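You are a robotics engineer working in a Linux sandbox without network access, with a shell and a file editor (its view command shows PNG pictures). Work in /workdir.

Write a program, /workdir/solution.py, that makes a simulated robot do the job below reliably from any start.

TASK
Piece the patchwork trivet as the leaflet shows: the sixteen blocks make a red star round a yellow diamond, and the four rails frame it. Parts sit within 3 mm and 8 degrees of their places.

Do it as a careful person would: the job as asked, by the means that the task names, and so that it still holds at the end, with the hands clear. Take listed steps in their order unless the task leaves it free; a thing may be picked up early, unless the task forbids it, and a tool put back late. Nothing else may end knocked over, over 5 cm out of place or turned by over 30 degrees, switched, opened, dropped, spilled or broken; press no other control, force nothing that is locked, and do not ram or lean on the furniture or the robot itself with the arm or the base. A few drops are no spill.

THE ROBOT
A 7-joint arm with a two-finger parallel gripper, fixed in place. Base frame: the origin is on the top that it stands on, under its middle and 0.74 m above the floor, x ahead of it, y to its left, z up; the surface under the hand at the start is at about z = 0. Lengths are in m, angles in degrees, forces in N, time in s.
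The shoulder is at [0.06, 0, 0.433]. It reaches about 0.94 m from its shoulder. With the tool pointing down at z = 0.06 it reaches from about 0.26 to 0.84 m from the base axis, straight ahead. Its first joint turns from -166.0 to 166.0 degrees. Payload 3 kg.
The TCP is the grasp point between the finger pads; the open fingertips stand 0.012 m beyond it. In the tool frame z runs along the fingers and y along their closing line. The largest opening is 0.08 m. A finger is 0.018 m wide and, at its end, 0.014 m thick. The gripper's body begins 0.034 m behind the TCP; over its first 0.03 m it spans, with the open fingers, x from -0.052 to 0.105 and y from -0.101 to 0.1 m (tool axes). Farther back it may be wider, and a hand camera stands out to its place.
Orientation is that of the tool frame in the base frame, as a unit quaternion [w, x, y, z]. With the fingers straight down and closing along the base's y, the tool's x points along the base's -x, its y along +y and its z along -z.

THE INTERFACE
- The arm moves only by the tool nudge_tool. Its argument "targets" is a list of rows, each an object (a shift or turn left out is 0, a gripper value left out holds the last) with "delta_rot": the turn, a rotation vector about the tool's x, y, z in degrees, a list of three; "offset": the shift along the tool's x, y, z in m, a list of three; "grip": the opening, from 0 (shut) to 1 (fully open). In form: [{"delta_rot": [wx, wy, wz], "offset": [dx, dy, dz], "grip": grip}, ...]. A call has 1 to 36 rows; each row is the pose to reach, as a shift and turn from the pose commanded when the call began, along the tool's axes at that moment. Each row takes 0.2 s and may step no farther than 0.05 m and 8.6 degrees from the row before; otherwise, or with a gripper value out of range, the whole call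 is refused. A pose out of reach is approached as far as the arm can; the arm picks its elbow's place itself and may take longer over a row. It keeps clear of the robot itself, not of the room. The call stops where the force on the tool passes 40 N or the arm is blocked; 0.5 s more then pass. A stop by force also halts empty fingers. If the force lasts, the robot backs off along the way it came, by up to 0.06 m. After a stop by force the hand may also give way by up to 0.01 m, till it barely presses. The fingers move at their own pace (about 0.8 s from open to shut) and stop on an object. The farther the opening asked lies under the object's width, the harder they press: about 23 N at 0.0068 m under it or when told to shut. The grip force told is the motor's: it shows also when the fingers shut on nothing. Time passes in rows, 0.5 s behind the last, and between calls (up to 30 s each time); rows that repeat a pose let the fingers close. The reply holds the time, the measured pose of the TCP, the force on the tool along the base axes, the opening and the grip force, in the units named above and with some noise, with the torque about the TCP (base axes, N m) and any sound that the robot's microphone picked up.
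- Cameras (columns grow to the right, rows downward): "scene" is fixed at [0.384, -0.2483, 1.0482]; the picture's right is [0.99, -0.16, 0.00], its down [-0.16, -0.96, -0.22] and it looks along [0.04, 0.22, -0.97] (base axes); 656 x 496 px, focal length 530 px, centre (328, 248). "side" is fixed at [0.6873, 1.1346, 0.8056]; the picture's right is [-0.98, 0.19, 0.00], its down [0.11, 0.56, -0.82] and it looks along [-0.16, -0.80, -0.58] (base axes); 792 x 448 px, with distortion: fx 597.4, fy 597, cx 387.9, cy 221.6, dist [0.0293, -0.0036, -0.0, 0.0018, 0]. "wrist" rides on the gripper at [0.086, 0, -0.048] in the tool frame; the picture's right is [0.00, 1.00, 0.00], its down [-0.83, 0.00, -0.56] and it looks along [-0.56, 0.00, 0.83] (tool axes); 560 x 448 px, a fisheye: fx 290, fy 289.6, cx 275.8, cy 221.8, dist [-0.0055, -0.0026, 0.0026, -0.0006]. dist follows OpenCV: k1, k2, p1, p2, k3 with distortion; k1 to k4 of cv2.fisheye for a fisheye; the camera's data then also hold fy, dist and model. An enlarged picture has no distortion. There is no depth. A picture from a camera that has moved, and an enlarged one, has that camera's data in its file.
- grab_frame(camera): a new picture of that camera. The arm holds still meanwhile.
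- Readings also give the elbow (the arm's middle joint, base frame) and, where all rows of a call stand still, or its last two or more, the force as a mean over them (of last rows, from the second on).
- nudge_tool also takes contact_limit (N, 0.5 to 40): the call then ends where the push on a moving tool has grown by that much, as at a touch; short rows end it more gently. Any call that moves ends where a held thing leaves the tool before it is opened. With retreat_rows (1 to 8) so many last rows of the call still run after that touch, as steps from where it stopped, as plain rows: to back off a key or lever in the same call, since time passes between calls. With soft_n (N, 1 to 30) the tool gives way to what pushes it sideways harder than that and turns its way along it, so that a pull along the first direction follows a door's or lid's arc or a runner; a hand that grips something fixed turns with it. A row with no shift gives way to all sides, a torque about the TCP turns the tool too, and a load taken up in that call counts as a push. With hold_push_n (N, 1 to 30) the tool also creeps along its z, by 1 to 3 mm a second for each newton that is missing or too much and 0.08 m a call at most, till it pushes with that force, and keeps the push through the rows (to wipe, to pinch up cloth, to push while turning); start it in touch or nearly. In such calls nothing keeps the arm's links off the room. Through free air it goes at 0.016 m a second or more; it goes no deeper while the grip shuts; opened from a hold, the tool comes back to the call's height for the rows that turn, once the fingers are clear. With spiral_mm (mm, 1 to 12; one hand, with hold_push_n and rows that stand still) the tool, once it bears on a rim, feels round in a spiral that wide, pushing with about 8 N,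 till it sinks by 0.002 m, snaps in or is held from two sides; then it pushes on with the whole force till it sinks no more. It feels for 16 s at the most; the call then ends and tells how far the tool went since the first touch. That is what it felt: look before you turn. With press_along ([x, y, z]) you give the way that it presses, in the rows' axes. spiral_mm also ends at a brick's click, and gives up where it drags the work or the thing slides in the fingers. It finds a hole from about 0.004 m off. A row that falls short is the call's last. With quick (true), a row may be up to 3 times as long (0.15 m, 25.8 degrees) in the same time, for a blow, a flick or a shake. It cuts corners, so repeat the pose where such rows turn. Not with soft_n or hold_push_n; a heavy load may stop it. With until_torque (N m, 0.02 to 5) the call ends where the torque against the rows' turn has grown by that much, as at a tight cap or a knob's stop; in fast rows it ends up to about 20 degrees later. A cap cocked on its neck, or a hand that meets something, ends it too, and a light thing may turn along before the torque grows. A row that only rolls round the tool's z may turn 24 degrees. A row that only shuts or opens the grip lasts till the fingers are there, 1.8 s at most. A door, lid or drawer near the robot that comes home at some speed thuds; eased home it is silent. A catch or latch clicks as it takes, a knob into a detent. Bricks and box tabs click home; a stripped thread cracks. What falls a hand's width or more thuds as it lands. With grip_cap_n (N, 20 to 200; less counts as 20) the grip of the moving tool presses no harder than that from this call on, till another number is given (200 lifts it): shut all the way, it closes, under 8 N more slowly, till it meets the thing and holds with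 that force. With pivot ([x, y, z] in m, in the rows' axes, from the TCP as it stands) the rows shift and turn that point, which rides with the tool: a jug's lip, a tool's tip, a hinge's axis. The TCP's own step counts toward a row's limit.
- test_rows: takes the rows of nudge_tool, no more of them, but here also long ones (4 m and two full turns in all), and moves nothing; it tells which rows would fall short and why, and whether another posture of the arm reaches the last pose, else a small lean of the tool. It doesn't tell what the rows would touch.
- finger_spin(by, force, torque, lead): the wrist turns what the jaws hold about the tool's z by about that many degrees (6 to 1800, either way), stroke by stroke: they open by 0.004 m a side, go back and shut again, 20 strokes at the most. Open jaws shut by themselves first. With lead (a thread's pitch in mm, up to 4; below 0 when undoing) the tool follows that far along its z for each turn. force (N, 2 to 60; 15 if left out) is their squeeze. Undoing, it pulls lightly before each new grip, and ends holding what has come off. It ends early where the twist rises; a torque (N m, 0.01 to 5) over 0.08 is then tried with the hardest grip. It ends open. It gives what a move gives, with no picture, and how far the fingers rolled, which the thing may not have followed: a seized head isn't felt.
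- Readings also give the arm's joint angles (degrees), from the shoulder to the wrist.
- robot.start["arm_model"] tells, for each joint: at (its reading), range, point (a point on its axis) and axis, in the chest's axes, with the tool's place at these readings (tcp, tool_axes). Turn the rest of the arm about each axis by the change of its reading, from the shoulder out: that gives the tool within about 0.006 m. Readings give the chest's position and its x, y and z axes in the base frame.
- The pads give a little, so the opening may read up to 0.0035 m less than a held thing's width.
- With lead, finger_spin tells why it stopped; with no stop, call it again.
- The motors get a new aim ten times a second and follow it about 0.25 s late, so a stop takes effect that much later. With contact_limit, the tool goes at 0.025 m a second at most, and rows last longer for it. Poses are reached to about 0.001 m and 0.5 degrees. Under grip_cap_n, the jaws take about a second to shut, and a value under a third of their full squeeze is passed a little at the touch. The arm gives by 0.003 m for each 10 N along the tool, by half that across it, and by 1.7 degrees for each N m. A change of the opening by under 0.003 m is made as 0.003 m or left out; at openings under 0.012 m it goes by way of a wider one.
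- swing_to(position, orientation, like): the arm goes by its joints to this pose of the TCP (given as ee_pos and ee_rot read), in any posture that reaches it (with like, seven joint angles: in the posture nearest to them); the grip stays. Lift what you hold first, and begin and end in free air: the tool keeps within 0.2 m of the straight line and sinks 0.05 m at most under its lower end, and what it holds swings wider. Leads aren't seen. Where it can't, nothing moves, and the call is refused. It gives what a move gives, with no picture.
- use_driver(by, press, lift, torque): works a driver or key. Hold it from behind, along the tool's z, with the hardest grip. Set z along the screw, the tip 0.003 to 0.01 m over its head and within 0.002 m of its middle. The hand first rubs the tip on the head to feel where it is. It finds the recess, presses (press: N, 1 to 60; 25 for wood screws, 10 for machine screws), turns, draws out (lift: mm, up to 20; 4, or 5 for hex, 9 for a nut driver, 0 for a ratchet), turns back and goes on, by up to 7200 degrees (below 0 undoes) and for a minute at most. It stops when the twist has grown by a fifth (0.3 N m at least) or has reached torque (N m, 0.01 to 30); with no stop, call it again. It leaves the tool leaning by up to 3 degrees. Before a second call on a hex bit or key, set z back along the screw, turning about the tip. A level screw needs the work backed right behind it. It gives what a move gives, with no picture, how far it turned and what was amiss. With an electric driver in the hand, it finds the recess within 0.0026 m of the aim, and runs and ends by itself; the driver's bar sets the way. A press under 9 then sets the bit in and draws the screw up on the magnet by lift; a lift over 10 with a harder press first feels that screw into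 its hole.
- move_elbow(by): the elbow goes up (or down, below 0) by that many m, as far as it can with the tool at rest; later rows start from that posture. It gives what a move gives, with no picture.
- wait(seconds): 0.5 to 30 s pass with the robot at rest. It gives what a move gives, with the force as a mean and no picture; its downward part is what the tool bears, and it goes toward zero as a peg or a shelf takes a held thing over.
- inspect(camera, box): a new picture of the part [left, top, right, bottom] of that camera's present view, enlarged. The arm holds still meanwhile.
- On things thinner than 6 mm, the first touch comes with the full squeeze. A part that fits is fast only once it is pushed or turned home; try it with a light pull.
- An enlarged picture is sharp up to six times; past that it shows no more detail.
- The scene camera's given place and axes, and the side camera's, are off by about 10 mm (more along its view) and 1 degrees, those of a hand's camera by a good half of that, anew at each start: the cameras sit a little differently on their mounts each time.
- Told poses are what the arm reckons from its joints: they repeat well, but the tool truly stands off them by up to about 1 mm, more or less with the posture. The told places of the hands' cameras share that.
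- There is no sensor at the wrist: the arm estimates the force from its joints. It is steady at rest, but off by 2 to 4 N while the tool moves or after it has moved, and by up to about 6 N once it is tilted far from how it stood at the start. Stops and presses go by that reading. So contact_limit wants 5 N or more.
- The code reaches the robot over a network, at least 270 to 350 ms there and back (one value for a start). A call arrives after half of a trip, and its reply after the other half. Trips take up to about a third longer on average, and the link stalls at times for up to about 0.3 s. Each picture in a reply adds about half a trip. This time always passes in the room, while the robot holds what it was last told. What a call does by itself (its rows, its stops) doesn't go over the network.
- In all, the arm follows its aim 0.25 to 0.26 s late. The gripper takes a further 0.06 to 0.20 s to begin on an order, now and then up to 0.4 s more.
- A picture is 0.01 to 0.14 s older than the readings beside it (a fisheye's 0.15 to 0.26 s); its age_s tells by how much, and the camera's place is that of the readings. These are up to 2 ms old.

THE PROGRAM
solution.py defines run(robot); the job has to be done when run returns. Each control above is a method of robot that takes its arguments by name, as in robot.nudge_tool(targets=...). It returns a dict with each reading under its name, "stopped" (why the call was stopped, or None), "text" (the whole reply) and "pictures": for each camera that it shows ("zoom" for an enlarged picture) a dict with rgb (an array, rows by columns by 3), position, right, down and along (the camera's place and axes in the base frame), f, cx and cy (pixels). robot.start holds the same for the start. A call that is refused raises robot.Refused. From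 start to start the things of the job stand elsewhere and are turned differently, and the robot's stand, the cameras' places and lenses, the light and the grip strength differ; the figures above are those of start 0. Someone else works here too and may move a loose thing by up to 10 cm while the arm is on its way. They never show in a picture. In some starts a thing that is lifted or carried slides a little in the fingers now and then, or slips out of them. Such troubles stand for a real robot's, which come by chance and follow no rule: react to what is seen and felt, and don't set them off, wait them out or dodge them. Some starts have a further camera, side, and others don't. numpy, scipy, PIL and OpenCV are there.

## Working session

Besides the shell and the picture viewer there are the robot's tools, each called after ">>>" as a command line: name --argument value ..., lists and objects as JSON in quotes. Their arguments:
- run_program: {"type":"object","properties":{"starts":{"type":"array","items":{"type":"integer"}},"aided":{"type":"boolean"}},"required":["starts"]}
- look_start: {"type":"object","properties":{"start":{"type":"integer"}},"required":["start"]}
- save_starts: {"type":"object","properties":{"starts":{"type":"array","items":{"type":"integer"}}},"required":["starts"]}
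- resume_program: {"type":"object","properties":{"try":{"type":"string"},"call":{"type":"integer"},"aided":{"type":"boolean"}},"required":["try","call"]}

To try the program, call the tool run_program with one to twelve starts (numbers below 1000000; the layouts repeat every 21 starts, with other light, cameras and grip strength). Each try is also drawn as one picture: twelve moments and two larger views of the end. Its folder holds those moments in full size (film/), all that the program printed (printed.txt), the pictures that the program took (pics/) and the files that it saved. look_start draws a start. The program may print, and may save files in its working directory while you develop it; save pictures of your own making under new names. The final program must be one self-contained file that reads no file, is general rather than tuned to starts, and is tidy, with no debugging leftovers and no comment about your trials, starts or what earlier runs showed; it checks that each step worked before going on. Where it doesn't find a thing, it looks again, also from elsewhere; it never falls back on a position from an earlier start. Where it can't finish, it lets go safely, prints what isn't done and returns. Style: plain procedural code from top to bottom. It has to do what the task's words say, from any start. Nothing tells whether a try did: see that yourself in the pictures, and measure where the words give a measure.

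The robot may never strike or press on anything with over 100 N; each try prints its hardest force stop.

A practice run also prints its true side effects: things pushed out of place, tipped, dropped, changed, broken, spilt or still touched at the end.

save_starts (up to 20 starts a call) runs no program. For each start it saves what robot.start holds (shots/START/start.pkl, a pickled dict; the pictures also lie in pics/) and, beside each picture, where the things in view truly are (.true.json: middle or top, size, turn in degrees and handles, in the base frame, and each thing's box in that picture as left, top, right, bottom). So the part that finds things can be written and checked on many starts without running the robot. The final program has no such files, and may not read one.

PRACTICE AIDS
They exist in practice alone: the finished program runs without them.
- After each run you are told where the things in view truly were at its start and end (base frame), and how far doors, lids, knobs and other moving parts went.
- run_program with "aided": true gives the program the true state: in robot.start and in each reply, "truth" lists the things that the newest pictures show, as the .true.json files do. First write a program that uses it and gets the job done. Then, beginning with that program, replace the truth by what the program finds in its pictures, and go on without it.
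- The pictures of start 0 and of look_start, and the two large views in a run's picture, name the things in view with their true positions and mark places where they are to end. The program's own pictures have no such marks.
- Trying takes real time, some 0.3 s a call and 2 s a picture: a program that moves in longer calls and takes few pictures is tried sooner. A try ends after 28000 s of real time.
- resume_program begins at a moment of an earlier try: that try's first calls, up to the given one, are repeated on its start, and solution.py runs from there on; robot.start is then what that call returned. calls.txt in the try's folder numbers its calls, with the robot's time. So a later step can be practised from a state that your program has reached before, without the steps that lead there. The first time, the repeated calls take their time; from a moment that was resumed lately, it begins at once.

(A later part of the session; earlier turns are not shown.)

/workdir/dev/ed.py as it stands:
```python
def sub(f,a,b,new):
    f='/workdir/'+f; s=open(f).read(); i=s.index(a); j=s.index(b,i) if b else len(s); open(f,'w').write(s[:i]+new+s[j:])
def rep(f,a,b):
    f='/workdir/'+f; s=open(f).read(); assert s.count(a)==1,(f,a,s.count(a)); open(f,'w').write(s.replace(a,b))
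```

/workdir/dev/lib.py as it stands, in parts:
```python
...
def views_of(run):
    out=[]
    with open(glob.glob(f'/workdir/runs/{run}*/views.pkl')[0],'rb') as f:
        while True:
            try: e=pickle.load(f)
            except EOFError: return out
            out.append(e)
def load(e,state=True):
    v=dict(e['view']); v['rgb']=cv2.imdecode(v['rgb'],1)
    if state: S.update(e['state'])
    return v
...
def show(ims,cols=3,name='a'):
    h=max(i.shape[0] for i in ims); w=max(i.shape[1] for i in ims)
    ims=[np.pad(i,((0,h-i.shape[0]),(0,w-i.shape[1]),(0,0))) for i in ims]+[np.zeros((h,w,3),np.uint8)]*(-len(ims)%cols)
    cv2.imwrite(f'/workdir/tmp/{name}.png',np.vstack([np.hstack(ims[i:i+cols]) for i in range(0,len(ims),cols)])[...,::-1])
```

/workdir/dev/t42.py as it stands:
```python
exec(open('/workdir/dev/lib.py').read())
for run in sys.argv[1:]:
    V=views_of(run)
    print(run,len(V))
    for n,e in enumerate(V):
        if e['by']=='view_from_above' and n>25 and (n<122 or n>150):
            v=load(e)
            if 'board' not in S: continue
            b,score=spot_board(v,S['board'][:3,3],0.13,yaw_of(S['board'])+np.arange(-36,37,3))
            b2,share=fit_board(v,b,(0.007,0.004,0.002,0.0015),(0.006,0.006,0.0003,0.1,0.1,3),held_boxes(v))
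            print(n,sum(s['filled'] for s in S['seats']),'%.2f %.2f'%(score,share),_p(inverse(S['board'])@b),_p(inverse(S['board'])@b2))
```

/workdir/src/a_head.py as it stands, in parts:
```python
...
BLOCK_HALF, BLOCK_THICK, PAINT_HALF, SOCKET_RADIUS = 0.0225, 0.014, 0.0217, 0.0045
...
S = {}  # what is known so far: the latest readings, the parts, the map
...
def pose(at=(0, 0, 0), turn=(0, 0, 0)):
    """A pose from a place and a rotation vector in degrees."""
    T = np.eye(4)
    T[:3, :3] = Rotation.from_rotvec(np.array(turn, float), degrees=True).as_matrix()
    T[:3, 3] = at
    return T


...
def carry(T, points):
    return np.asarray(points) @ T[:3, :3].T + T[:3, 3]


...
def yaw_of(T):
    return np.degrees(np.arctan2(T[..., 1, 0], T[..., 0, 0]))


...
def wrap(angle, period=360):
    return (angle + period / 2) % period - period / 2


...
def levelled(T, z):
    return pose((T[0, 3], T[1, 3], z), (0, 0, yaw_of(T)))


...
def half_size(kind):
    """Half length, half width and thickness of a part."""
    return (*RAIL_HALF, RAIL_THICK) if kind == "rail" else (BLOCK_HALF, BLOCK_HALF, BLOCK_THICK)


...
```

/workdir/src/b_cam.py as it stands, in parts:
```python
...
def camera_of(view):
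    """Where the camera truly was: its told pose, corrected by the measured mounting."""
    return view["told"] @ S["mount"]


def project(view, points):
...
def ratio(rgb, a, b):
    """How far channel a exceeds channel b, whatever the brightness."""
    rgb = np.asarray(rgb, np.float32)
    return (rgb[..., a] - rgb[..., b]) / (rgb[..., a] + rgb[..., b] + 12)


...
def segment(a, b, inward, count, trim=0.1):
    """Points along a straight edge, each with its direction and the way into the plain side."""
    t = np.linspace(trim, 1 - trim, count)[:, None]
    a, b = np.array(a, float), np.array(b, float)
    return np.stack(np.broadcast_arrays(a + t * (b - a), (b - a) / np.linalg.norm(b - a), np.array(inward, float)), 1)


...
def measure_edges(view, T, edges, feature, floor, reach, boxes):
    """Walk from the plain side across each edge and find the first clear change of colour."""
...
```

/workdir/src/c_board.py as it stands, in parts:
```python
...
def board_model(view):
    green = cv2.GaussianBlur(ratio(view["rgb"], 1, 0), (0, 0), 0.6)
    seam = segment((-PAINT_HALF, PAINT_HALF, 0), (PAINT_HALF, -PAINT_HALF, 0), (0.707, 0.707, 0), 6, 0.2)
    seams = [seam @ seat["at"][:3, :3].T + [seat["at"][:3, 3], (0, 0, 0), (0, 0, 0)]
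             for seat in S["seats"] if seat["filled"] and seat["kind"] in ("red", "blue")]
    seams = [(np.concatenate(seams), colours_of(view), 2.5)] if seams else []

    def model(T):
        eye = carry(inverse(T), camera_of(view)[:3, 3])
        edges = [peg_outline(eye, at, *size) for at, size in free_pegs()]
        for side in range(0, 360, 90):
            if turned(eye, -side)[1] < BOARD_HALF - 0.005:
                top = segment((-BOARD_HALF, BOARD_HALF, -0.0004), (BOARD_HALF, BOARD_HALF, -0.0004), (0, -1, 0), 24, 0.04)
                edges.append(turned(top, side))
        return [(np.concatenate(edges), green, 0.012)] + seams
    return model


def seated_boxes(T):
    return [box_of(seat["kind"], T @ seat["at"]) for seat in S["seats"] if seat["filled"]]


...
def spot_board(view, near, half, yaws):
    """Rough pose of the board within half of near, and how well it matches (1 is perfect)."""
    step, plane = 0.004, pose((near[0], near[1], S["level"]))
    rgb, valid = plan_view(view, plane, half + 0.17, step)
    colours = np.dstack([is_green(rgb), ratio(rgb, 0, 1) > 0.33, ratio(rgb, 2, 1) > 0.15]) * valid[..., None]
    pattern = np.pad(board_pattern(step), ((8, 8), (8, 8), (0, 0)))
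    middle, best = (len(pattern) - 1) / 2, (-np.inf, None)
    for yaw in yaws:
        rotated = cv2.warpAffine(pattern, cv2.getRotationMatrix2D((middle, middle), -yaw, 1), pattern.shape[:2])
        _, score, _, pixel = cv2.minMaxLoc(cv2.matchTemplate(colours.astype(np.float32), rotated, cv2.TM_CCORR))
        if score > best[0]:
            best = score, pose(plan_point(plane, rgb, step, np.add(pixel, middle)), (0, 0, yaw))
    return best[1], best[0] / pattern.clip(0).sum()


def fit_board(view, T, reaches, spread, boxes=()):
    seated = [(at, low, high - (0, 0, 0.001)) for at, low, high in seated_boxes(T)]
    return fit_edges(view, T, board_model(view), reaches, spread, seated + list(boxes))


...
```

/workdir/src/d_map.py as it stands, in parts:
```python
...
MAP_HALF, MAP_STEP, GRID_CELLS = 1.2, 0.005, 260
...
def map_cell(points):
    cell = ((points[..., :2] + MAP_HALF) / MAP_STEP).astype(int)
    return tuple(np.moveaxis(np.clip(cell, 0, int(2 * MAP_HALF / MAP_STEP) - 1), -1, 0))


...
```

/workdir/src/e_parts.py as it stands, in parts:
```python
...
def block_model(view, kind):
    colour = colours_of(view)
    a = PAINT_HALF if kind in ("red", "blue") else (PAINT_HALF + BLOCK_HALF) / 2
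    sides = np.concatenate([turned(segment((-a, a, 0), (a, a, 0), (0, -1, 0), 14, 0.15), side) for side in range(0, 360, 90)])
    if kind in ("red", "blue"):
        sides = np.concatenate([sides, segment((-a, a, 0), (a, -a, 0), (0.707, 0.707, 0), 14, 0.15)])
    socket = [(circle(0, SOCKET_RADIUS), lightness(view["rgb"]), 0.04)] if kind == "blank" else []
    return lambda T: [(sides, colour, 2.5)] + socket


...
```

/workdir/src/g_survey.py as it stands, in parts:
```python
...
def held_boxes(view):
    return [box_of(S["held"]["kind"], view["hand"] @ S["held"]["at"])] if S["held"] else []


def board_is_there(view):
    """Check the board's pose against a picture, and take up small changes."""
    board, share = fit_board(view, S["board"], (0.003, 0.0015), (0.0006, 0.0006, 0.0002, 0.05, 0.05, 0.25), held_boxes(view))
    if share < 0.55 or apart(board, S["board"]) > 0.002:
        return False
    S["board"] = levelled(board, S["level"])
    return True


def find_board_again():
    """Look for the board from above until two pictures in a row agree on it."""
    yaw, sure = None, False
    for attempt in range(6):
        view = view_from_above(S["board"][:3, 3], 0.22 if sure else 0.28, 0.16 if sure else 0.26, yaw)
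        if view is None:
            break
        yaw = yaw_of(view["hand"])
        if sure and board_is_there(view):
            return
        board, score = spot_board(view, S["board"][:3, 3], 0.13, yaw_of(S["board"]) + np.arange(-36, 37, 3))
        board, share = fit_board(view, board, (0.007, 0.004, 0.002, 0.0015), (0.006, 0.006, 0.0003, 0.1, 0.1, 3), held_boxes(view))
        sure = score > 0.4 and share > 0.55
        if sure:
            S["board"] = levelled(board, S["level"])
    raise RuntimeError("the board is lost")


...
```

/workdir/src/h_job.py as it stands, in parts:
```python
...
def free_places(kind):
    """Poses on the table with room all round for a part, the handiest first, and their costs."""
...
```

```bash
cd /workdir && python - <<'E'
exec(open('dev/ed.py').read())
sub('src/c_board.py','    seam = segment(','    seams = [seam @','''    a = PAINT_HALF
    seam = np.concatenate([segment((-a, a, 0), (a, -a, 0), (0.707, 0.707, 0), 6, 0.2),
                           segment((0, a, 0), (a, a, 0), (0, -1, 0), 3, 0.15), segment((a, 0, 0), (a, a, 0), (-1, 0, 0), 3, 0.15)])
''')
rep('src/c_board.py','''    step, plane = 0.004, pose((near[0], near[1], S["level"]))
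''','''    covered = np.mean([seat["filled"] for seat in S["seats"][:16]])
    step, plane = 0.004, pose((near[0], near[1], S["level"] + covered * BLOCK_THICK))
''')
rep('src/c_board.py','ratio(rgb, 0, 1) > 0.33,','ratio(rgb, 0, 1) - ratio(rgb, 1, 2) > 0.17,')
rep('src/c_board.py','ratio(rgb, 2, 1) > 0.15]','ratio(rgb, 2, 0) > 0.1]')
rep('src/c_board.py','return best[1], best[0] /','return levelled(best[1], S["level"]), best[0] /')
E
python dev/t42.py 017_start25 016_start0 016_start7 | cut -c1-100; grep -n "PAINT_HALF\|BLOCK_THICK" src/c_board.py
```

```text
017_start25 159
42 7 0.04 0.06 (-153.6 -15.4 0.0 y-3.0 t0.0) (-154.7 -15.2 -0.0 y-4.0 t0.0)
47 8 0.46 0.95 (0.0 0.0 0.0 y-0.0 t0.0) (0.5 -0.1 0.0 y-0.0 t0.1)
55 10 0.00 0.00 (197.8 -9.5 0.0 y-36.0 t0.0) (197.8 -9.5 0.0 y-36.0 t0.0)
77 16 0.42 0.78 (-2.7 3.0 0.0 y3.0 t0.0) (-3.6 3.6 -0.5 y2.3 t0.2)
78 16 0.49 0.83 (-2.7 3.0 0.0 y3.0 t0.0) (-3.3 3.3 -0.2 y2.4 t0.0)
79 16 0.49 0.82 (0.0 0.0 0.0 y0.0 t0.0) (-0.5 -0.2 -0.1 y0.0 t0.0)
90 17 0.48 0.83 (-3.1 -2.5 0.0 y0.0 t0.0) (-0.8 -0.5 0.1 y-0.3 t0.1)
116 19 0.42 0.60 (0.0 0.0 0.0 y-0.0 t0.0) (-0.4 0.6 0.1 y0.1 t0.0)
117 19 0.43 0.62 (0.0 0.0 0.0 y-0.0 t0.0) (-0.6 0.9 0.2 y0.2 t0.0)
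118 19 0.42 0.59 (0.0 0.0 0.0 y-0.0 t0.0) (-0.1 1.0 0.1 y0.0 t0.0)
119 19 0.42 0.60 (0.0 0.0 0.0 y-0.0 t0.0) (0.1 0.9 0.1 y0.1 t0.0)
120 19 0.42 0.59 (0.0 0.0 0.0 y-0.0 t0.0) (-0.2 0.6 0.2 y0.2 t0.0)
121 19 0.42 0.59 (0.0 0.0 0.0 y-0.0 t0.0) (-0.1 0.9 0.1 y0.0 t0.0)
151 19 0.42 0.57 (0.0 0.0 0.0 y-0.0 t0.0) (-0.3 0.9 0.2 y0.0 t0.0)
152 19 0.42 0.51 (0.0 0.0 0.0 y-0.0 t0.0) (-0.5 0.7 0.5 y0.2 t0.0)
153 19 0.42 0.59 (0.0 0.0 0.0 y-0.0 t0.0) (-0.1 0.8 0.1 y0.1 t0.0)
154 19 0.42 0.58 (0.0 0.0 0.0 y-0.0 t0.0) (-0.1 1.0 0.1 y0.0 t0.0)
155 19 0.43 0.59 (0.0 0.0 0.0 y-0.0 t0.0) (-0.2 0.8 0.1 y0.2 t0.0)
156 19 0.42 0.59 (0.0 0.0 0.0 y-0.0 t0.0) (0.0 0.7 0.0 y0.0 t0.0)
157 19 0.43 0.60 (0.0 0.0 0.0 y-0.0 t0.0) (-0.7 0.5 0.1 y0.3 t0.0)
158 19 0.42 0.58 (0.0 0.0 0.0 y-0.0 t0.0) (-0.0 0.7 0.1 y-0.0 t0.0)
016_start0 274
51 9 0.00 0.00 (-164.9 4.0 0.0 y-21.0 t0.0) (-164.9 4.0 0.0 y-21.0 t0.0)
68 14 0.06 0.14 (-15.1 -6.6 0.0 y-3.0 t0.0) (-8.3 -6.2 0.0 y-2.9 t0.0)
90 16 0.44 0.83 (0.0 0.0 0.0 y0.0 t0.0) (-0.2 0.5 -0.4 y0.0 t0.1)
91 16 0.48 0.85 (0.0 0.0 0.0 y0.0 t0.0) (0.2 0.7 -0.2 y0.0 t0.1)
92 16 0.44 0.84 (0.0 0.0 0.0 y0.0 t0.0) (-0.2 1.3 -0.2 y0.1 t0.1)
94 16 0.53 0.96 (0.0 0.0 0.0 y0.0 t0.0) (0.4 0.3 -0.4 y-0.0 t0.1)
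99 16 0.41 0.84 (-2.4 3.2 0.0 y0.0 t0.0) (0.1 0.1 -0.1 y-0.1 t0.1)
100 16 0.38 0.79 (0.0 0.0 0.0 y0.0 t0.0) (0.6 0.3 -0.3 y-0.0 t0.1)
102 16 0.51 0.94 (0.0 0.0 0.0 y0.0 t0.0) (0.8 0.1 -0.5 y-0.0 t0.0)
103 16 0.48 0.84 (0.0 0.0 0.0 y0.0 t0.0) (0.5 0.2 -0.1 y0.0 t0.1)
105 16 0.48 0.89 (0.0 0.0 0.0 y0.0 t0.0) (0.7 -0.3 -0.1 y-0.1 t0.1)
106 16 0.51 0.86 (0.0 0.0 0.0 y0.0 t0.0) (0.6 -0.8 -0.5 y0.1 t0.1)
115 16 0.45 0.86 (0.0 0.0 0.0 y0.0 t0.0) (0.1 1.0 -0.3 y0.0 t0.1)
170 19 0.57 0.86 (0.0 0.0 0.0 y0.0 t0.0) (-0.1 0.6 0.1 y-0.2 t0.1)
171 19 0.54 0.90 (0.0 0.0 0.0 y-0.0 t0.0) (0.1 -0.3 -0.2 y-0.1 t0.0)
215 19 0.31 0.83 (0.0 -0.0 0.0 y0.0 t0.0) (-0.5 0.7 -0.1 y0.4 t0.1)
219 19 0.31 0.86 (0.0 -0.0 0.0 y0.0 t0.0) (-0.4 0.8 -0.1 y0.3 t0.1)
222 19 0.55 0.89 (-2.4 3.2 0.0 y0.0 t0.0) (-0.8 -0.2 -0.2 y0.2 t0.1)
223 19 0.49 0.82 (0.0 0.0 0.0 y-0.0 t0.0) (0.2 0.4 -0.0 y0.0 t0.1)
267 19 0.28 0.86 (0.0 0.0 0.0 y0.0 t0.0) (-0.0 0.7 -0.1 y0.1 t0.1)
272 19 0.54 0.88 (0.0 0.0 0.0 y0.0 t0.0) (-0.2 -0.3 -0.2 y-0.1 t0.1)
273 19 0.49 0.80 (0.0 0.0 0.0 y-0.0 t0.0) (0.6 0.2 -0.0 y0.0 t0.1)
016_start7 268
28 2 0.80 0.93 (-0.0 0.0 0.0 y0.0 t0.0) (-0.5 0.3 -0.3 y0.1 t0.1)
31 2 0.76 0.93 (-0.0 0.0 0.0 y0.0 t0.0) (-0.1 0.2 -0.0 y0.1 t0.0)
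76 16 0.48 0.87 (18.4 33.2 0.0 y0.0 t0.0) (16.7 31.8 -0.3 y0.1 t0.1)
77 16 0.45 0.83 (-0.0 0.0 0.0 y-0.0 t0.0) (0.6 0.4 -0.4 y0.0 t0.1)
78 16 0.48 0.92 (18.5 33.1 0.0 y0.0 t0.0) (16.8 31.5 -0.5 y-0.0 t0.1)
79 16 0.45 0.80 (-0.0 0.0 0.0 y0.0 t0.0) (0.1 0.2 -0.3 y-0.2 t0.0)
101 16 0.46 0.84 (-0.0 0.0 0.0 y-0.0 t0.0) (-0.9 0.5 -0.3 y0.2 t0.1)
103 16 0.52 0.92 (-0.0 0.0 0.0 y-0.0 t0.0) (0.2 0.1 -0.6 y0.2 t0.1)
104 16 0.44 0.86 (-0.0 0.0 0.0 y-0.0 t0.0) (-0.0 -0.0 -0.6 y0.3 t0.1)
105 16 0.53 0.81 (-0.0 0.0 0.0 y-0.0 t0.0) (0.1 0.3 -0.0 y0.1 t0.1)
107 16 0.43 0.84 (-0.0 0.0 0.0 y-0.0 t0.0) (0.9 -0.8 -0.4 y0.3 t0.1)
110 16 0.48 0.80 (-0.0 0.0 0.0 y-0.0 t0.0) (0.3 0.4 -0.4 y0.2 t0.1)
112 16 0.48 0.80 (-0.0 0.0 0.0 y-0.0 t0.0) (0.0 0.2 -0.4 y0.2 t0.1)
116 16 0.51 0.92 (-0.0 0.0 0.0 y-0.0 t0.0) (0.0 0.3 -0.6 y0.1 t0.1)
118 16 0.52 0.88 (-0.0 0.0 0.0 y-0.0 t0.0) (0.2 -0.1 -0.5 y0.1 t0.1)
119 16 0.47 0.80 (-0.0 0.0 0.0 y-0.0 t0.0) (0.1 0.0 -0.6 y-0.0 t0.1)
120 16 0.53 0.82 (-0.0 0.0 0.0 y-0.0 t0.0) (0.0 0.4 -0.5 y0.4 t0.1)
160 18 0.33 0.67 (0.0 0.0 0.0 y-0.0 t0.0) (-1.5 1.4 -0.1 y-0.4 t0.1)
171 18 0.33 0.65 (0.0 0.0 0.0 y-0.0 t0.0) (-1.0 0.5 0.0 y-0.4 t0.0)
188 18 0.33 0.69 (-0.0 0.0 0.0 y-0.0 t0.0) (-1.4 1.1 -0.1 y-0.4 t0.1)
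228 18 0.49 0.74 (0.0 0.0 0.0 y0.0 t0.0) (-1.1 1.0 -0.3 y-0.1 t0.1)
266 19 0.54 0.84 (0.0 -0.0 0.0 y-0.0 t0.0) (-0.1 -0.0 -0.3 y0.0 t0.0)
267 19 0.54 0.79 (0.0 0.0 0.0 y-0.0 t0.0) (0.0 -0.1 -0.3 y0.0 t0.0)
12:            out.append({"kind": kind, "at": pose((x * PITCH, y * PITCH, BLOCK_THICK), (0, 0, turn)), "filled": False})
46:    a = PAINT_HALF
88:    step, plane = 0.004, pose((near[0], near[1], S["level"] + covered * BLOCK_THICK))
```

```bash
cd /workdir && cat > dev/t43.py <<'E'
exec(open('/workdir/dev/lib.py').read())
V=views_of(sys.argv[1])
for n in map(int,sys.argv[2:]):
    v=load(V[n])
    T,share=fit_board(v,S['board'],(0.003,0.002,0.0015),(0.006,0.006,0.0003,0.1,0.1,3),held_boxes(v))
    boxes=[(at, low, high - (0, 0, 0.001)) for at, low, high in seated_boxes(T)]+held_boxes(v)
    out=[]
    for gi,(e,f,fl) in enumerate(board_model(v)(T)):
        seen,found,goal,normal=measure_edges(v,T,e,f,fl,0.0015,boxes)
        pts=carry(T,e[:,0]); pix=np.linalg.norm(pts-camera_of(v)[:3,3],axis=1)/v['focal'][0]
        r=((goal-project(v,pts))*normal).sum(1)*pix*1000
        masks=[np.ones(len(e),bool)] if gi==0 else [np.arange(len(e))%12<6,np.arange(len(e))%12>=6]
        for m in masks:
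            u=m&seen&found
            out.append('%d/%d '%(u.sum(),(m&seen).sum())+(str(np.percentile(r[u],(10,50,90)).round(2).tolist()) if u.any() else ''))
    print(n,V[n]['by'],'%.2f pix %.2f'%(share,np.median(pix)*1000),out)
E
python dev/t43.py 017_start25 77 78 79 90 111 114 116 117 118 152;  python dev/t43.py 016_start0 90 91 94 99 170 215
```

```text
77 view_from_above 0.76 pix 1.29 ['126/149 [-0.88, -0.12, 0.75]', '72/72 [-0.86, -0.32, 0.24]', '72/72 [-0.73, 1.16, 2.44]']
78 view_from_above 0.83 pix 1.30 ['171/188 [-0.57, -0.01, 1.1]', '72/72 [-0.76, -0.38, 0.07]', '72/72 [-0.89, 1.25, 2.66]']
79 view_from_above 0.82 pix 0.69 ['144/157 [-0.21, 0.01, 0.58]', '72/72 [-0.78, -0.27, 0.32]', '72/72 [-0.71, 0.54, 2.14]']
90 view_from_above 0.83 pix 1.44 ['97/102 [-0.46, 0.02, 1.34]', '72/72 [-0.96, -0.29, 0.15]', '72/72 [-0.88, 1.52, 3.17]']
111 lower_onto_seat 0.81 pix 0.58 ['0/0 ', '59/59 [-0.4, -0.12, 0.08]', '53/53 [-0.68, 0.12, 0.82]']
114 lower_onto_seat 0.87 pix 0.58 ['0/0 ', '56/56 [-0.37, -0.21, 0.05]', '52/52 [-0.32, -0.0, 0.88]']
116 view_from_above 0.60 pix 1.29 ['6/48 [-4.89, -4.61, -0.19]', '72/72 [-0.85, -0.24, 0.07]', '72/72 [-1.03, 1.18, 2.54]']
117 view_from_above 0.61 pix 1.30 ['13/47 [-4.63, -2.43, 5.21]', '72/72 [-0.76, -0.42, 0.17]', '72/72 [-0.91, 1.04, 2.59]']
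118 view_from_above 0.59 pix 1.30 ['4/48 [-2.44, 2.73, 2.89]', '72/72 [-0.68, -0.39, 0.1]', '72/72 [-0.99, 1.2, 2.54]']
152 view_from_above 0.59 pix 0.67 ['0/48 ', '69/69 [-0.7, -0.14, 0.32]', '70/70 [-0.72, 0.48, 2.0]']
90 view_from_above 0.85 pix 1.52 ['99/113 [-1.05, -0.13, 0.69]', '67/67 [-0.91, -0.17, 0.48]', '68/68 [-1.7, 0.65, 3.24]']
91 view_from_above 0.84 pix 2.14 ['99/113 [-2.29, -0.32, 0.76]', '69/69 [-1.68, -0.12, 0.23]', '69/69 [-2.13, 1.0, 3.88]']
94 view_from_above 0.96 pix 0.70 ['138/142 [-0.2, 0.0, 0.59]', '72/72 [-0.58, -0.05, 0.32]', '72/72 [-0.75, 0.18, 2.32]']
99 view_from_above 0.84 pix 0.76 ['92/106 [-0.29, -0.02, 0.26]', '66/66 [-0.53, -0.18, 0.15]', '71/71 [-0.61, 0.26, 2.19]']
170 view_from_above 0.87 pix 0.66 ['45/45 [-0.55, 0.01, 0.29]', '69/69 [-0.53, -0.27, 0.49]', '70/70 [-0.81, 0.07, 1.89]']
215 view_from_above 0.84 pix 1.23 ['0/0 ', '42/42 [-0.97, -0.11, 1.16]', '52/52 [-0.74, 0.35, 3.29]']
```

```bash
cd /workdir && python - <<'E'
exec(open('dev/ed.py').read())
sub('src/c_board.py','    a = PAINT_HALF\n','    seams = [seam @','''    seam = segment((-PAINT_HALF, PAINT_HALF, 0), (PAINT_HALF, -PAINT_HALF, 0), (0.707, 0.707, 0), 10, 0.17)
''')
E
python dev/t42.py 017_start25 016_start0 016_start7 | awk '{print $1,$2,$3,$4,$10,$11,$12,$13}' | paste - - - | column -t | cut -c1-200
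cat > dev/t44.py <<'E'
exec(open('/workdir/dev/lib.py').read())
# scatter of hover estimates under different priors
for run in sys.argv[1:]:
    V=views_of(run)
    rows=[]
    for n,e in enumerate(V):
        if e['by']=='lower_onto_seat':
            v=load(e); r=[]
            for sp in ((0.0006,0.0006,0.0002,0.05,0.05,0.25),(0.0008,0.0008,0.001,0.05,0.05,0.25),(0.001,0.001,0.001,0.3,0.3,0.3)):
                T,share=fit_board(v,S['board'],(0.003,0.0015),sp,held_boxes(v))
                r.append([*(T[:3,3]*1000),yaw_of(T),share])
            rows.append(r)
            if len(rows)<24: print(n,sum(s['filled'] for s in S['seats']),'y%4.0f'%wrap(yaw_of(v['hand'])-yaw_of(S['board'])),' | '.join('%.1f %.1f %.1f %.2f s%.2f'%tuple(x) for x in r))
    rows=np.array(rows)[:16]
    print(run,'rms step',np.sqrt((np.diff(rows,axis=0)**2).mean(0))[:,:4].round(2).tolist())
E
python dev/t44.py 017_start25 016_start0 016_start7 | grep -v "^[0-9]* [0-9] "
```

```text
59 10 y -90 537.4 49.1 11.8 -132.23 s0.91 | 537.4 49.1 11.7 -132.23 s0.91 | 537.4 49.1 11.8 -132.23 s0.91
62 11 y   0 537.9 48.9 11.6 -132.38 s0.83 | 538.0 49.0 11.4 -132.41 s0.79 | 538.1 49.1 11.5 -132.41 s0.79
65 12 y  90 537.8 49.1 11.8 -132.36 s0.79 | 537.8 49.1 11.8 -132.36 s0.80 | 537.8 49.1 12.2 -132.40 s0.82
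68 13 y -90 537.5 49.0 11.7 -132.26 s0.82 | 537.5 49.0 11.7 -132.27 s0.81 | 537.5 49.0 11.8 -132.27 s0.82
71 14 y   0 537.7 49.1 11.7 -132.21 s0.77 | 537.8 49.1 11.6 -132.21 s0.77 | 537.7 48.9 11.7 -132.24 s0.78
75 15 y  -0 537.7 49.0 11.7 -132.36 s0.85 | 537.7 49.1 11.6 -132.35 s0.85 | 537.8 49.1 11.5 -132.37 s0.85
82 16 y  -0 516.6 70.9 11.7 -129.50 s0.89 | 516.5 71.0 11.6 -129.47 s0.88 | 516.6 71.0 11.6 -129.48 s0.88
86 17 y -90 516.7 71.1 11.7 -129.60 s0.72 | 516.6 71.0 11.8 -129.55 s0.00 | 516.7 70.6 11.5 -129.52 s0.82
88 17 y -90 516.7 70.7 11.9 -129.49 s0.77 | 516.7 70.8 11.9 -129.50 s0.76 | 516.6 71.5 11.9 -129.44 s0.89
94 17 y -90 516.8 71.8 11.7 -129.53 s0.91 | 517.3 71.7 11.0 -129.68 s0.92 | 517.1 71.6 11.8 -129.64 s0.97
98 18 y  -0 516.6 72.0 11.6 -129.75 s0.97 | 516.6 71.9 11.7 -129.81 s0.95 | 516.7 71.9 11.6 -129.82 s0.99
100 18 y   0 516.7 72.0 11.6 -129.74 s0.98 | 516.7 72.0 11.6 -129.75 s0.98 | 516.8 72.0 11.6 -129.76 s0.98
104 19 y -90 516.3 72.2 11.8 -129.75 s0.99 | 516.3 72.2 11.8 -129.74 s0.99 | 516.0 72.1 11.9 -129.76 s1.00
017_start25 rms step [[0.33, 0.14, 0.15, 0.08], [0.35, 0.13, 0.23, 0.08], [0.35, 0.13, 0.31, 0.09]]
57 10 y -90 420.0 42.5 11.1 -127.58 s0.88 | 420.1 42.6 11.0 -127.55 s0.89 | 420.1 42.6 10.9 -127.55 s0.86
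60 11 y -90 420.3 42.9 11.2 -127.62 s0.98 | 420.3 42.9 11.2 -127.62 s0.98 | 420.3 43.0 10.8 -127.60 s0.98
63 12 y -90 420.5 42.3 11.1 -127.52 s0.89 | 420.5 42.2 11.0 -127.52 s0.88 | 420.6 42.2 11.2 -127.55 s0.88
66 13 y  90 420.7 42.1 11.0 -127.71 s0.75 | 420.7 42.3 10.6 -127.64 s0.76 | 420.7 42.3 10.6 -127.64 s0.77
71 14 y -90 420.5 42.3 11.0 -127.65 s0.82 | 420.6 42.3 10.8 -127.57 s0.81 | 420.6 42.3 10.8 -127.55 s0.81
74 15 y 180 420.6 42.4 11.3 -127.60 s0.74 | 420.0 42.3 10.4 -127.49 s0.77 | 420.1 42.1 10.5 -127.60 s0.78
119 16 y   0 420.3 42.1 11.1 -127.80 s0.86 | 420.7 42.7 11.3 -127.54 s0.00 | 420.7 42.7 11.3 -127.54 s0.00
137 16 y -90 420.3 42.4 11.2 -127.52 s0.91 | 420.3 42.3 11.2 -127.51 s0.91 | 420.2 42.3 11.0 -127.52 s0.91
139 16 y -90 420.9 42.4 11.1 -127.48 s0.91 | 420.7 42.1 10.8 -127.63 s0.79 | 420.6 42.1 11.1 -127.65 s0.89
143 17 y  -0 420.5 42.0 11.2 -127.69 s0.91 | 420.8 42.4 11.3 -127.52 s0.00 | 420.8 42.4 11.3 -127.52 s0.00
156 18 y -90 419.9 42.4 11.1 -127.36 s0.80 | 420.0 42.5 10.3 -127.74 s0.61 | 419.8 43.4 11.0 -127.57 s0.75
158 18 y -90 419.7 42.5 11.1 -127.30 s0.79 | 419.4 43.4 11.1 -127.53 s0.79 | 419.4 43.3 11.0 -127.46 s0.79
168 18 y  90 420.1 42.5 11.3 -127.33 s0.90 | 420.1 42.6 11.2 -127.35 s0.91 | 420.1 42.5 11.3 -127.34 s0.90
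016_start0 rms step [[0.31, 0.39, 0.23, 0.08], [0.35, 0.4, 0.33, 0.07], [0.35, 0.42, 0.32, 0.05]]
59 10 y  90 416.5 -55.4 11.4 -132.40 s0.74 | 416.3 -55.4 11.2 -132.47 s0.76 | 416.2 -55.5 11.1 -132.53 s0.75
63 11 y 180 416.5 -54.8 11.6 -132.32 s0.74 | 416.1 -55.0 11.2 -132.42 s0.81 | 416.0 -54.9 11.0 -132.36 s0.83
66 12 y -90 416.1 -55.3 11.6 -132.42 s0.90 | 416.1 -55.5 11.2 -132.49 s0.89 | 416.1 -55.6 11.4 -132.49 s0.89
69 13 y  -0 416.3 -55.8 11.9 -132.41 s0.90 | 416.3 -55.9 11.8 -132.43 s0.92 | 416.3 -55.9 11.9 -132.43 s0.93
72 14 y -90 416.1 -55.4 11.7 -132.53 s0.81 | 416.2 -55.4 11.6 -132.51 s0.82 | 416.2 -55.6 11.5 -132.50 s0.83
75 15 y  -0 416.3 -56.2 11.9 -132.54 s0.88 | 416.3 -56.2 11.9 -132.55 s0.88 | 416.4 -56.2 12.0 -132.60 s0.89
126 16 y -90 415.4 -48.7 11.9 -132.52 s0.82 | 415.4 -48.7 11.8 -132.52 s0.79 | 415.6 -48.6 11.7 -132.49 s0.84
132 17 y-180 415.0 -48.0 11.7 -132.28 s0.84 | 415.7 -48.3 11.2 -132.61 s0.86 | 415.3 -48.5 11.2 -132.32 s0.81
134 17 y-180 414.6 -48.0 11.7 -132.10 s0.86 | 415.3 -47.8 11.5 -132.46 s0.86 | 414.8 -48.4 11.6 -132.12 s0.86
157 18 y -90 414.6 -49.2 11.7 -132.12 s0.75 | 414.4 -49.2 11.7 -132.11 s0.80 | 415.4 -48.9 11.6 -132.19 s0.63
159 18 y -90 414.2 -49.2 11.8 -132.10 s0.83 | 414.0 -49.2 11.8 -132.09 s0.82 | 413.8 -49.2 12.1 -132.09 s0.82
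167 18 y -90 413.9 -49.3 11.8 -132.13 s0.86 | 413.9 -49.3 11.8 -132.13 s0.85 | 413.8 -49.3 12.1 -132.13 s0.85
169 18 y -90 414.0 -49.5 11.9 -132.15 s0.86 | 413.9 -49.5 12.0 -132.15 s0.86 | 413.7 -49.5 12.1 -132.15 s0.86
016_start7 rms step [[0.36, 0.45, 0.24, 0.11], [0.35, 0.41, 0.3, 0.08], [0.37, 0.41, 0.38, 0.1]]bash: column: command not found
```

```bash
cd /workdir && python - <<'E'
exec(open('dev/ed.py').read())
rep('src/c_board.py','high - (0, 0, 0.001)) for at','high - (0, 0, 0.0022)) for at')
E
python dev/t44.py 017_start25 016_start0 016_start7 | grep -v "^[0-9]* \([0-9]\|1[0-5]\) "; python dev/t42.py 017_start25 016_start0 016_start7 | awk '{print $1,$2,$3,$4,$10,$11,$13}' | paste - - - -
```

```text
82 16 y  -0 516.6 70.9 11.7 -129.50 s0.89 | 516.5 71.0 11.6 -129.47 s0.88 | 516.6 71.0 11.6 -129.48 s0.88
86 17 y -90 516.7 71.1 11.7 -129.60 s0.72 | 516.7 70.6 11.4 -129.49 s0.81 | 516.6 70.5 11.3 -129.47 s0.82
88 17 y -90 516.7 70.7 11.9 -129.49 s0.77 | 516.7 70.8 11.9 -129.50 s0.76 | 516.6 71.6 11.9 -129.45 s0.87
94 17 y -90 516.8 71.8 11.7 -129.53 s0.91 | 516.8 71.5 11.4 -129.51 s0.88 | 516.9 71.5 11.8 -129.45 s0.91
98 18 y  -0 516.6 72.0 11.6 -129.75 s0.97 | 516.6 72.0 11.5 -129.75 s0.97 | 516.6 72.0 11.6 -129.76 s0.99
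100 18 y   0 516.7 72.0 11.6 -129.74 s0.98 | 516.7 72.0 11.6 -129.75 s0.98 | 516.8 72.0 11.6 -129.74 s0.98
104 19 y -90 516.3 72.2 11.8 -129.75 s0.99 | 516.3 72.2 11.8 -129.74 s0.99 | 516.0 72.1 11.9 -129.76 s1.00
017_start25 rms step [[0.33, 0.14, 0.15, 0.08], [0.36, 0.14, 0.21, 0.08], [0.36, 0.13, 0.33, 0.08]]
119 16 y   0 420.3 42.1 11.1 -127.80 s0.86 | 419.9 42.5 10.5 -127.62 s0.87 | 419.9 42.8 10.5 -127.41 s0.89
137 16 y -90 420.3 42.4 11.2 -127.52 s0.91 | 420.3 42.3 11.2 -127.51 s0.91 | 420.2 42.3 11.0 -127.52 s0.91
139 16 y -90 420.9 42.4 11.1 -127.48 s0.91 | 420.9 42.2 11.0 -127.48 s0.91 | 420.9 42.2 10.9 -127.49 s0.91
143 17 y  -0 420.5 42.0 11.2 -127.69 s0.91 | 421.2 42.0 10.3 -127.67 s0.91 | 421.3 41.8 10.3 -127.72 s0.91
156 18 y -90 419.9 42.4 11.1 -127.36 s0.80 | 420.4 42.8 10.2 -127.43 s0.89 | 420.4 42.8 10.4 -127.43 s0.91
158 18 y -90 419.7 42.5 11.1 -127.30 s0.79 | 420.2 42.8 10.3 -127.38 s0.91 | 420.2 42.9 10.4 -127.39 s0.93
168 18 y  90 420.1 42.5 11.3 -127.33 s0.90 | 420.1 42.6 11.2 -127.35 s0.91 | 420.1 42.5 11.3 -127.34 s0.90
016_start0 rms step [[0.32, 0.41, 0.26, 0.06], [0.32, 0.42, 0.34, 0.07], [0.35, 0.42, 0.34, 0.08]]
126 16 y -90 415.4 -48.7 11.9 -132.52 s0.82 | 415.4 -48.7 11.8 -132.52 s0.79 | 415.4 -48.7 11.7 -132.49 s0.83
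132 17 y-180 415.0 -48.0 11.7 -132.28 s0.84 | 415.1 -48.2 11.4 -132.26 s0.87 | 415.0 -47.9 11.9 -132.20 s0.87
134 17 y-180 414.6 -48.0 11.7 -132.10 s0.86 | 414.7 -48.2 11.5 -132.11 s0.86 | 414.6 -48.0 12.0 -132.06 s0.89
157 18 y -90 414.6 -49.2 11.7 -132.12 s0.75 | 414.4 -49.2 11.7 -132.11 s0.80 | 414.6 -49.1 11.9 -132.09 s0.75
159 18 y -90 414.2 -49.2 11.8 -132.10 s0.83 | 414.0 -49.2 11.8 -132.09 s0.82 | 413.8 -49.2 12.1 -132.09 s0.83
167 18 y -90 413.9 -49.3 11.8 -132.13 s0.86 | 413.9 -49.3 11.8 -132.13 s0.85 | 413.8 -49.3 12.1 -132.12 s0.85
169 18 y -90 414.0 -49.5 11.9 -132.15 s0.86 | 413.9 -49.5 12.0 -132.15 s0.86 | 413.7 -49.5 12.1 -132.15 s0.86
016_start7 rms step [[0.37, 0.46, 0.25, 0.1], [0.34, 0.44, 0.35, 0.11], [0.36, 0.4, 0.48, 0.11]]
017_start25 159     	42 7 0.04 0.06 (-155.2 -14.6 y-4.0	47 8 0.46 0.97 (0.4 -0.0 y-0.0	55 10 0.00 0.00 (197.8 -9.5 y-36.0
77 16 0.42 0.89 (-3.6 3.5 y2.4	78 16 0.49 0.93 (-3.4 3.3 y2.4	79 16 0.49 0.92 (-0.6 -0.2 y0.1	90 17 0.48 0.95 (-0.8 -0.4 y-0.3
116 19 0.42 0.71 (-0.5 0.6 y0.1	117 19 0.43 0.74 (-0.8 0.9 y0.2	118 19 0.42 0.71 (-0.3 0.8 y0.1	119 19 0.42 0.71 (0.0 1.0 y-0.0
120 19 0.42 0.71 (-0.3 0.6 y0.2	121 19 0.42 0.71 (-0.2 0.9 y0.0	151 19 0.42 0.71 (-0.4 0.9 y0.0	152 19 0.42 0.57 (-0.6 0.7 y0.3
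153 19 0.42 0.71 (-0.2 0.8 y0.1	154 19 0.42 0.71 (-0.3 0.9 y0.0	155 19 0.43 0.72 (-0.3 0.8 y0.2	156 19 0.42 0.71 (-0.1 0.7 y0.1
157 19 0.43 0.72 (-0.7 0.5 y0.3	158 19 0.42 0.71 (-0.1 0.7 y-0.0	016_start0 274     	51 9 0.00 0.00 (-164.9 4.0 y-21.0
68 14 0.06 0.14 (-8.3 -6.2 y-2.9	90 16 0.44 0.93 (-0.1 0.5 y0.1	91 16 0.48 0.93 (0.3 0.7 y0.1	92 16 0.44 0.93 (-0.2 1.2 y0.1
94 16 0.53 0.98 (0.4 0.3 y0.0	99 16 0.41 0.92 (0.1 0.1 y-0.1	100 16 0.38 0.87 (0.6 0.2 y-0.0	102 16 0.51 0.96 (0.8 0.1 y-0.0
103 16 0.48 0.91 (0.5 0.1 y0.1	105 16 0.48 0.96 (0.5 -0.3 y-0.0	106 16 0.51 0.92 (0.5 -0.8 y0.1	115 16 0.45 0.92 (0.1 1.0 y0.1
170 19 0.57 0.96 (-0.4 0.5 y-0.2	171 19 0.54 0.94 (0.2 -0.5 y-0.1	215 19 0.31 1.00 (-0.7 0.4 y0.1	219 19 0.31 1.00 (-0.6 0.5 y0.1
222 19 0.55 1.00 (-0.7 -0.3 y0.2	223 19 0.49 0.92 (0.2 0.3 y0.1	267 19 0.28 1.00 (-0.2 0.5 y-0.1	272 19 0.54 1.00 (-0.1 -0.4 y-0.0
273 19 0.49 0.93 (0.6 0.1 y0.0	016_start7 268     	28 2 0.80 0.93 (-0.5 0.3 y0.1	31 2 0.76 0.94 (-0.1 0.1 y0.1
76 16 0.48 0.93 (16.6 31.9 y0.1	77 16 0.45 0.83 (0.7 0.5 y0.1	78 16 0.48 0.93 (16.8 31.7 y-0.0	79 16 0.45 0.85 (0.2 0.3 y-0.2
101 16 0.46 0.89 (-0.8 0.3 y0.1	103 16 0.52 0.86 (0.2 0.2 y0.2	104 16 0.44 0.88 (0.0 0.1 y0.3	105 16 0.53 0.89 (0.1 0.3 y0.1
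107 16 0.43 0.87 (0.9 -0.3 y0.3	110 16 0.48 0.85 (0.2 0.5 y0.2	112 16 0.48 0.87 (0.0 0.4 y0.2	116 16 0.51 0.89 (0.1 0.5 y0.2
118 16 0.52 0.86 (0.3 0.0 y0.1	119 16 0.47 0.80 (0.3 0.3 y0.1	120 16 0.53 0.88 (0.0 0.4 y0.4	160 18 0.33 0.67 (-1.5 0.6 y-0.1
171 18 0.33 0.65 (-0.8 0.2 y-0.6	188 18 0.33 0.66 (-1.3 0.4 y-0.2	228 18 0.49 0.83 (-1.0 1.0 y-0.0	266 19 0.54 0.92 (-0.2 0.1 y0.0
267 19 0.54 0.92 (-0.1 0.0 y0.0			
```

```bash
cd /workdir && python - <<'E'
exec(open('dev/ed.py').read())
rep('src/g_survey.py','(0.0006, 0.0006, 0.0002, 0.05, 0.05, 0.25)','(0.0008, 0.0008, 0.0007, 0.1, 0.1, 0.25)')
rep('src/g_survey.py','sure = score > 0.4 and share > 0.55','sure = score > 0.25 and share > 0.55')
rep('src/g_survey.py','(0.006, 0.006, 0.0003, 0.1, 0.1, 3)','(0.006, 0.006, 0.0006, 0.1, 0.1, 3)')
E
cat dev/t39.py; ls tmp/S*.pkl runs/*/S.pkl; cat > dev/t45.py <<'E'
exec(open('/workdir/dev/lib.py').read())
ims=[]
for f in sys.argv[1:]:
    S.update(pickle.load(open(f,'rb')))
    H=S['heights']
    c=np.array(map_cell(S['board'][:3,3]))
    im=cv2.applyColorMap(np.clip((H+0.004)/0.02*255,0,255).astype(np.uint8),cv2.COLORMAP_TURBO)[...,::-1].copy()
    im[H==-1]=0
    im=cv2.resize(im,None,fx=3,fy=3,interpolation=0)
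    for kind,col in (('red',(255,255,255)),('rail',(255,0,255))):
        P,cs=free_places(kind); print(f,kind,len(P),cs[:1].round(2))
        for T in P[:60]:
            pts=carry(T,[(-half_size(kind)[0],0,0),(half_size(kind)[0],0,0)]) if kind=='rail' else carry(T,[(0,0,0),(0.002,0,0)])
            uv=((pts[:,:2]+MAP_HALF)/MAP_STEP*3)[:,::-1].astype(int)
            cv2.line(im,tuple(uv[0].tolist()),tuple(uv[1].tolist()),col,1+(kind!='rail'))
    ims.append(im[(c[0]-95)*3:(c[0]+85)*3,(c[1]-90)*3:(c[1]+90)*3])
show(ims)
E
python dev/t45.py runs/016_start0/S.pkl runs/016_start7/S.pkl runs/017_start25/S.pkl runs/017_start28/S.pkl tmp/S14.pkl tmp/S20.pkl
```

```text
exec(open('/workdir/dev/lib.py').read())
def slide_board(shift,hand,joints):
    print('  slide',shift*1000,'in board',(inverse(S['board'])[:3,:3]@shift)*1000,_p(inverse(S['board'])@hand),joints); S['board']=pose(shift)@S['board']
for f in sys.argv[1:]:
    S.clear(); S.update(pickle.load(open(f,'rb'))); S.setdefault('home',S['board']); S.setdefault('shunned',[])
    print(f)
    c=[]
    for s in S['seats']:
        if s['kind']=='rail':
            S['parts']=[p for p in S['parts'] if p['kind']=='rail']
        c.append(seating_costs(s,S['board'])[1].min()); s['filled']=s['kind']!='rail'
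    print(np.array(c))
    needy=S['seats'][16:]
    if max(c[16:])>4:
        t=time.time(); make_room(needy); print('  ',np.array([seating_costs(s,S['board'])[1].min() for s in needy]),time.time()-t)
runs/014_start0/S.pkl
runs/015_start0/S.pkl
runs/015_start7/S.pkl
runs/016_start0/S.pkl
runs/016_start7/S.pkl
runs/017_start25/S.pkl
runs/017_start28/S.pkl
tmp/S0.pkl
tmp/S14.pkl
tmp/S20.pkl
tmp/S4.pkl
tmp/S7.pkl
runs/016_start0/S.pkl red 500 [1.4]
runs/016_start0/S.pkl rail 156 [1.5]
runs/016_start7/S.pkl red 500 [1.5]
runs/016_start7/S.pkl rail 200 [1.5]
runs/017_start25/S.pkl red 500 [1.]
runs/017_start25/S.pkl rail 458 [1.1]
runs/017_start28/S.pkl red 500 [1.5]
runs/017_start28/S.pkl rail 218 [1.6]
tmp/S14.pkl red 492 [1.4]
tmp/S14.pkl rail 46 [1.5]
tmp/S20.pkl red 500 [1.1]
tmp/S20.pkl rail 414 [1.1]
```

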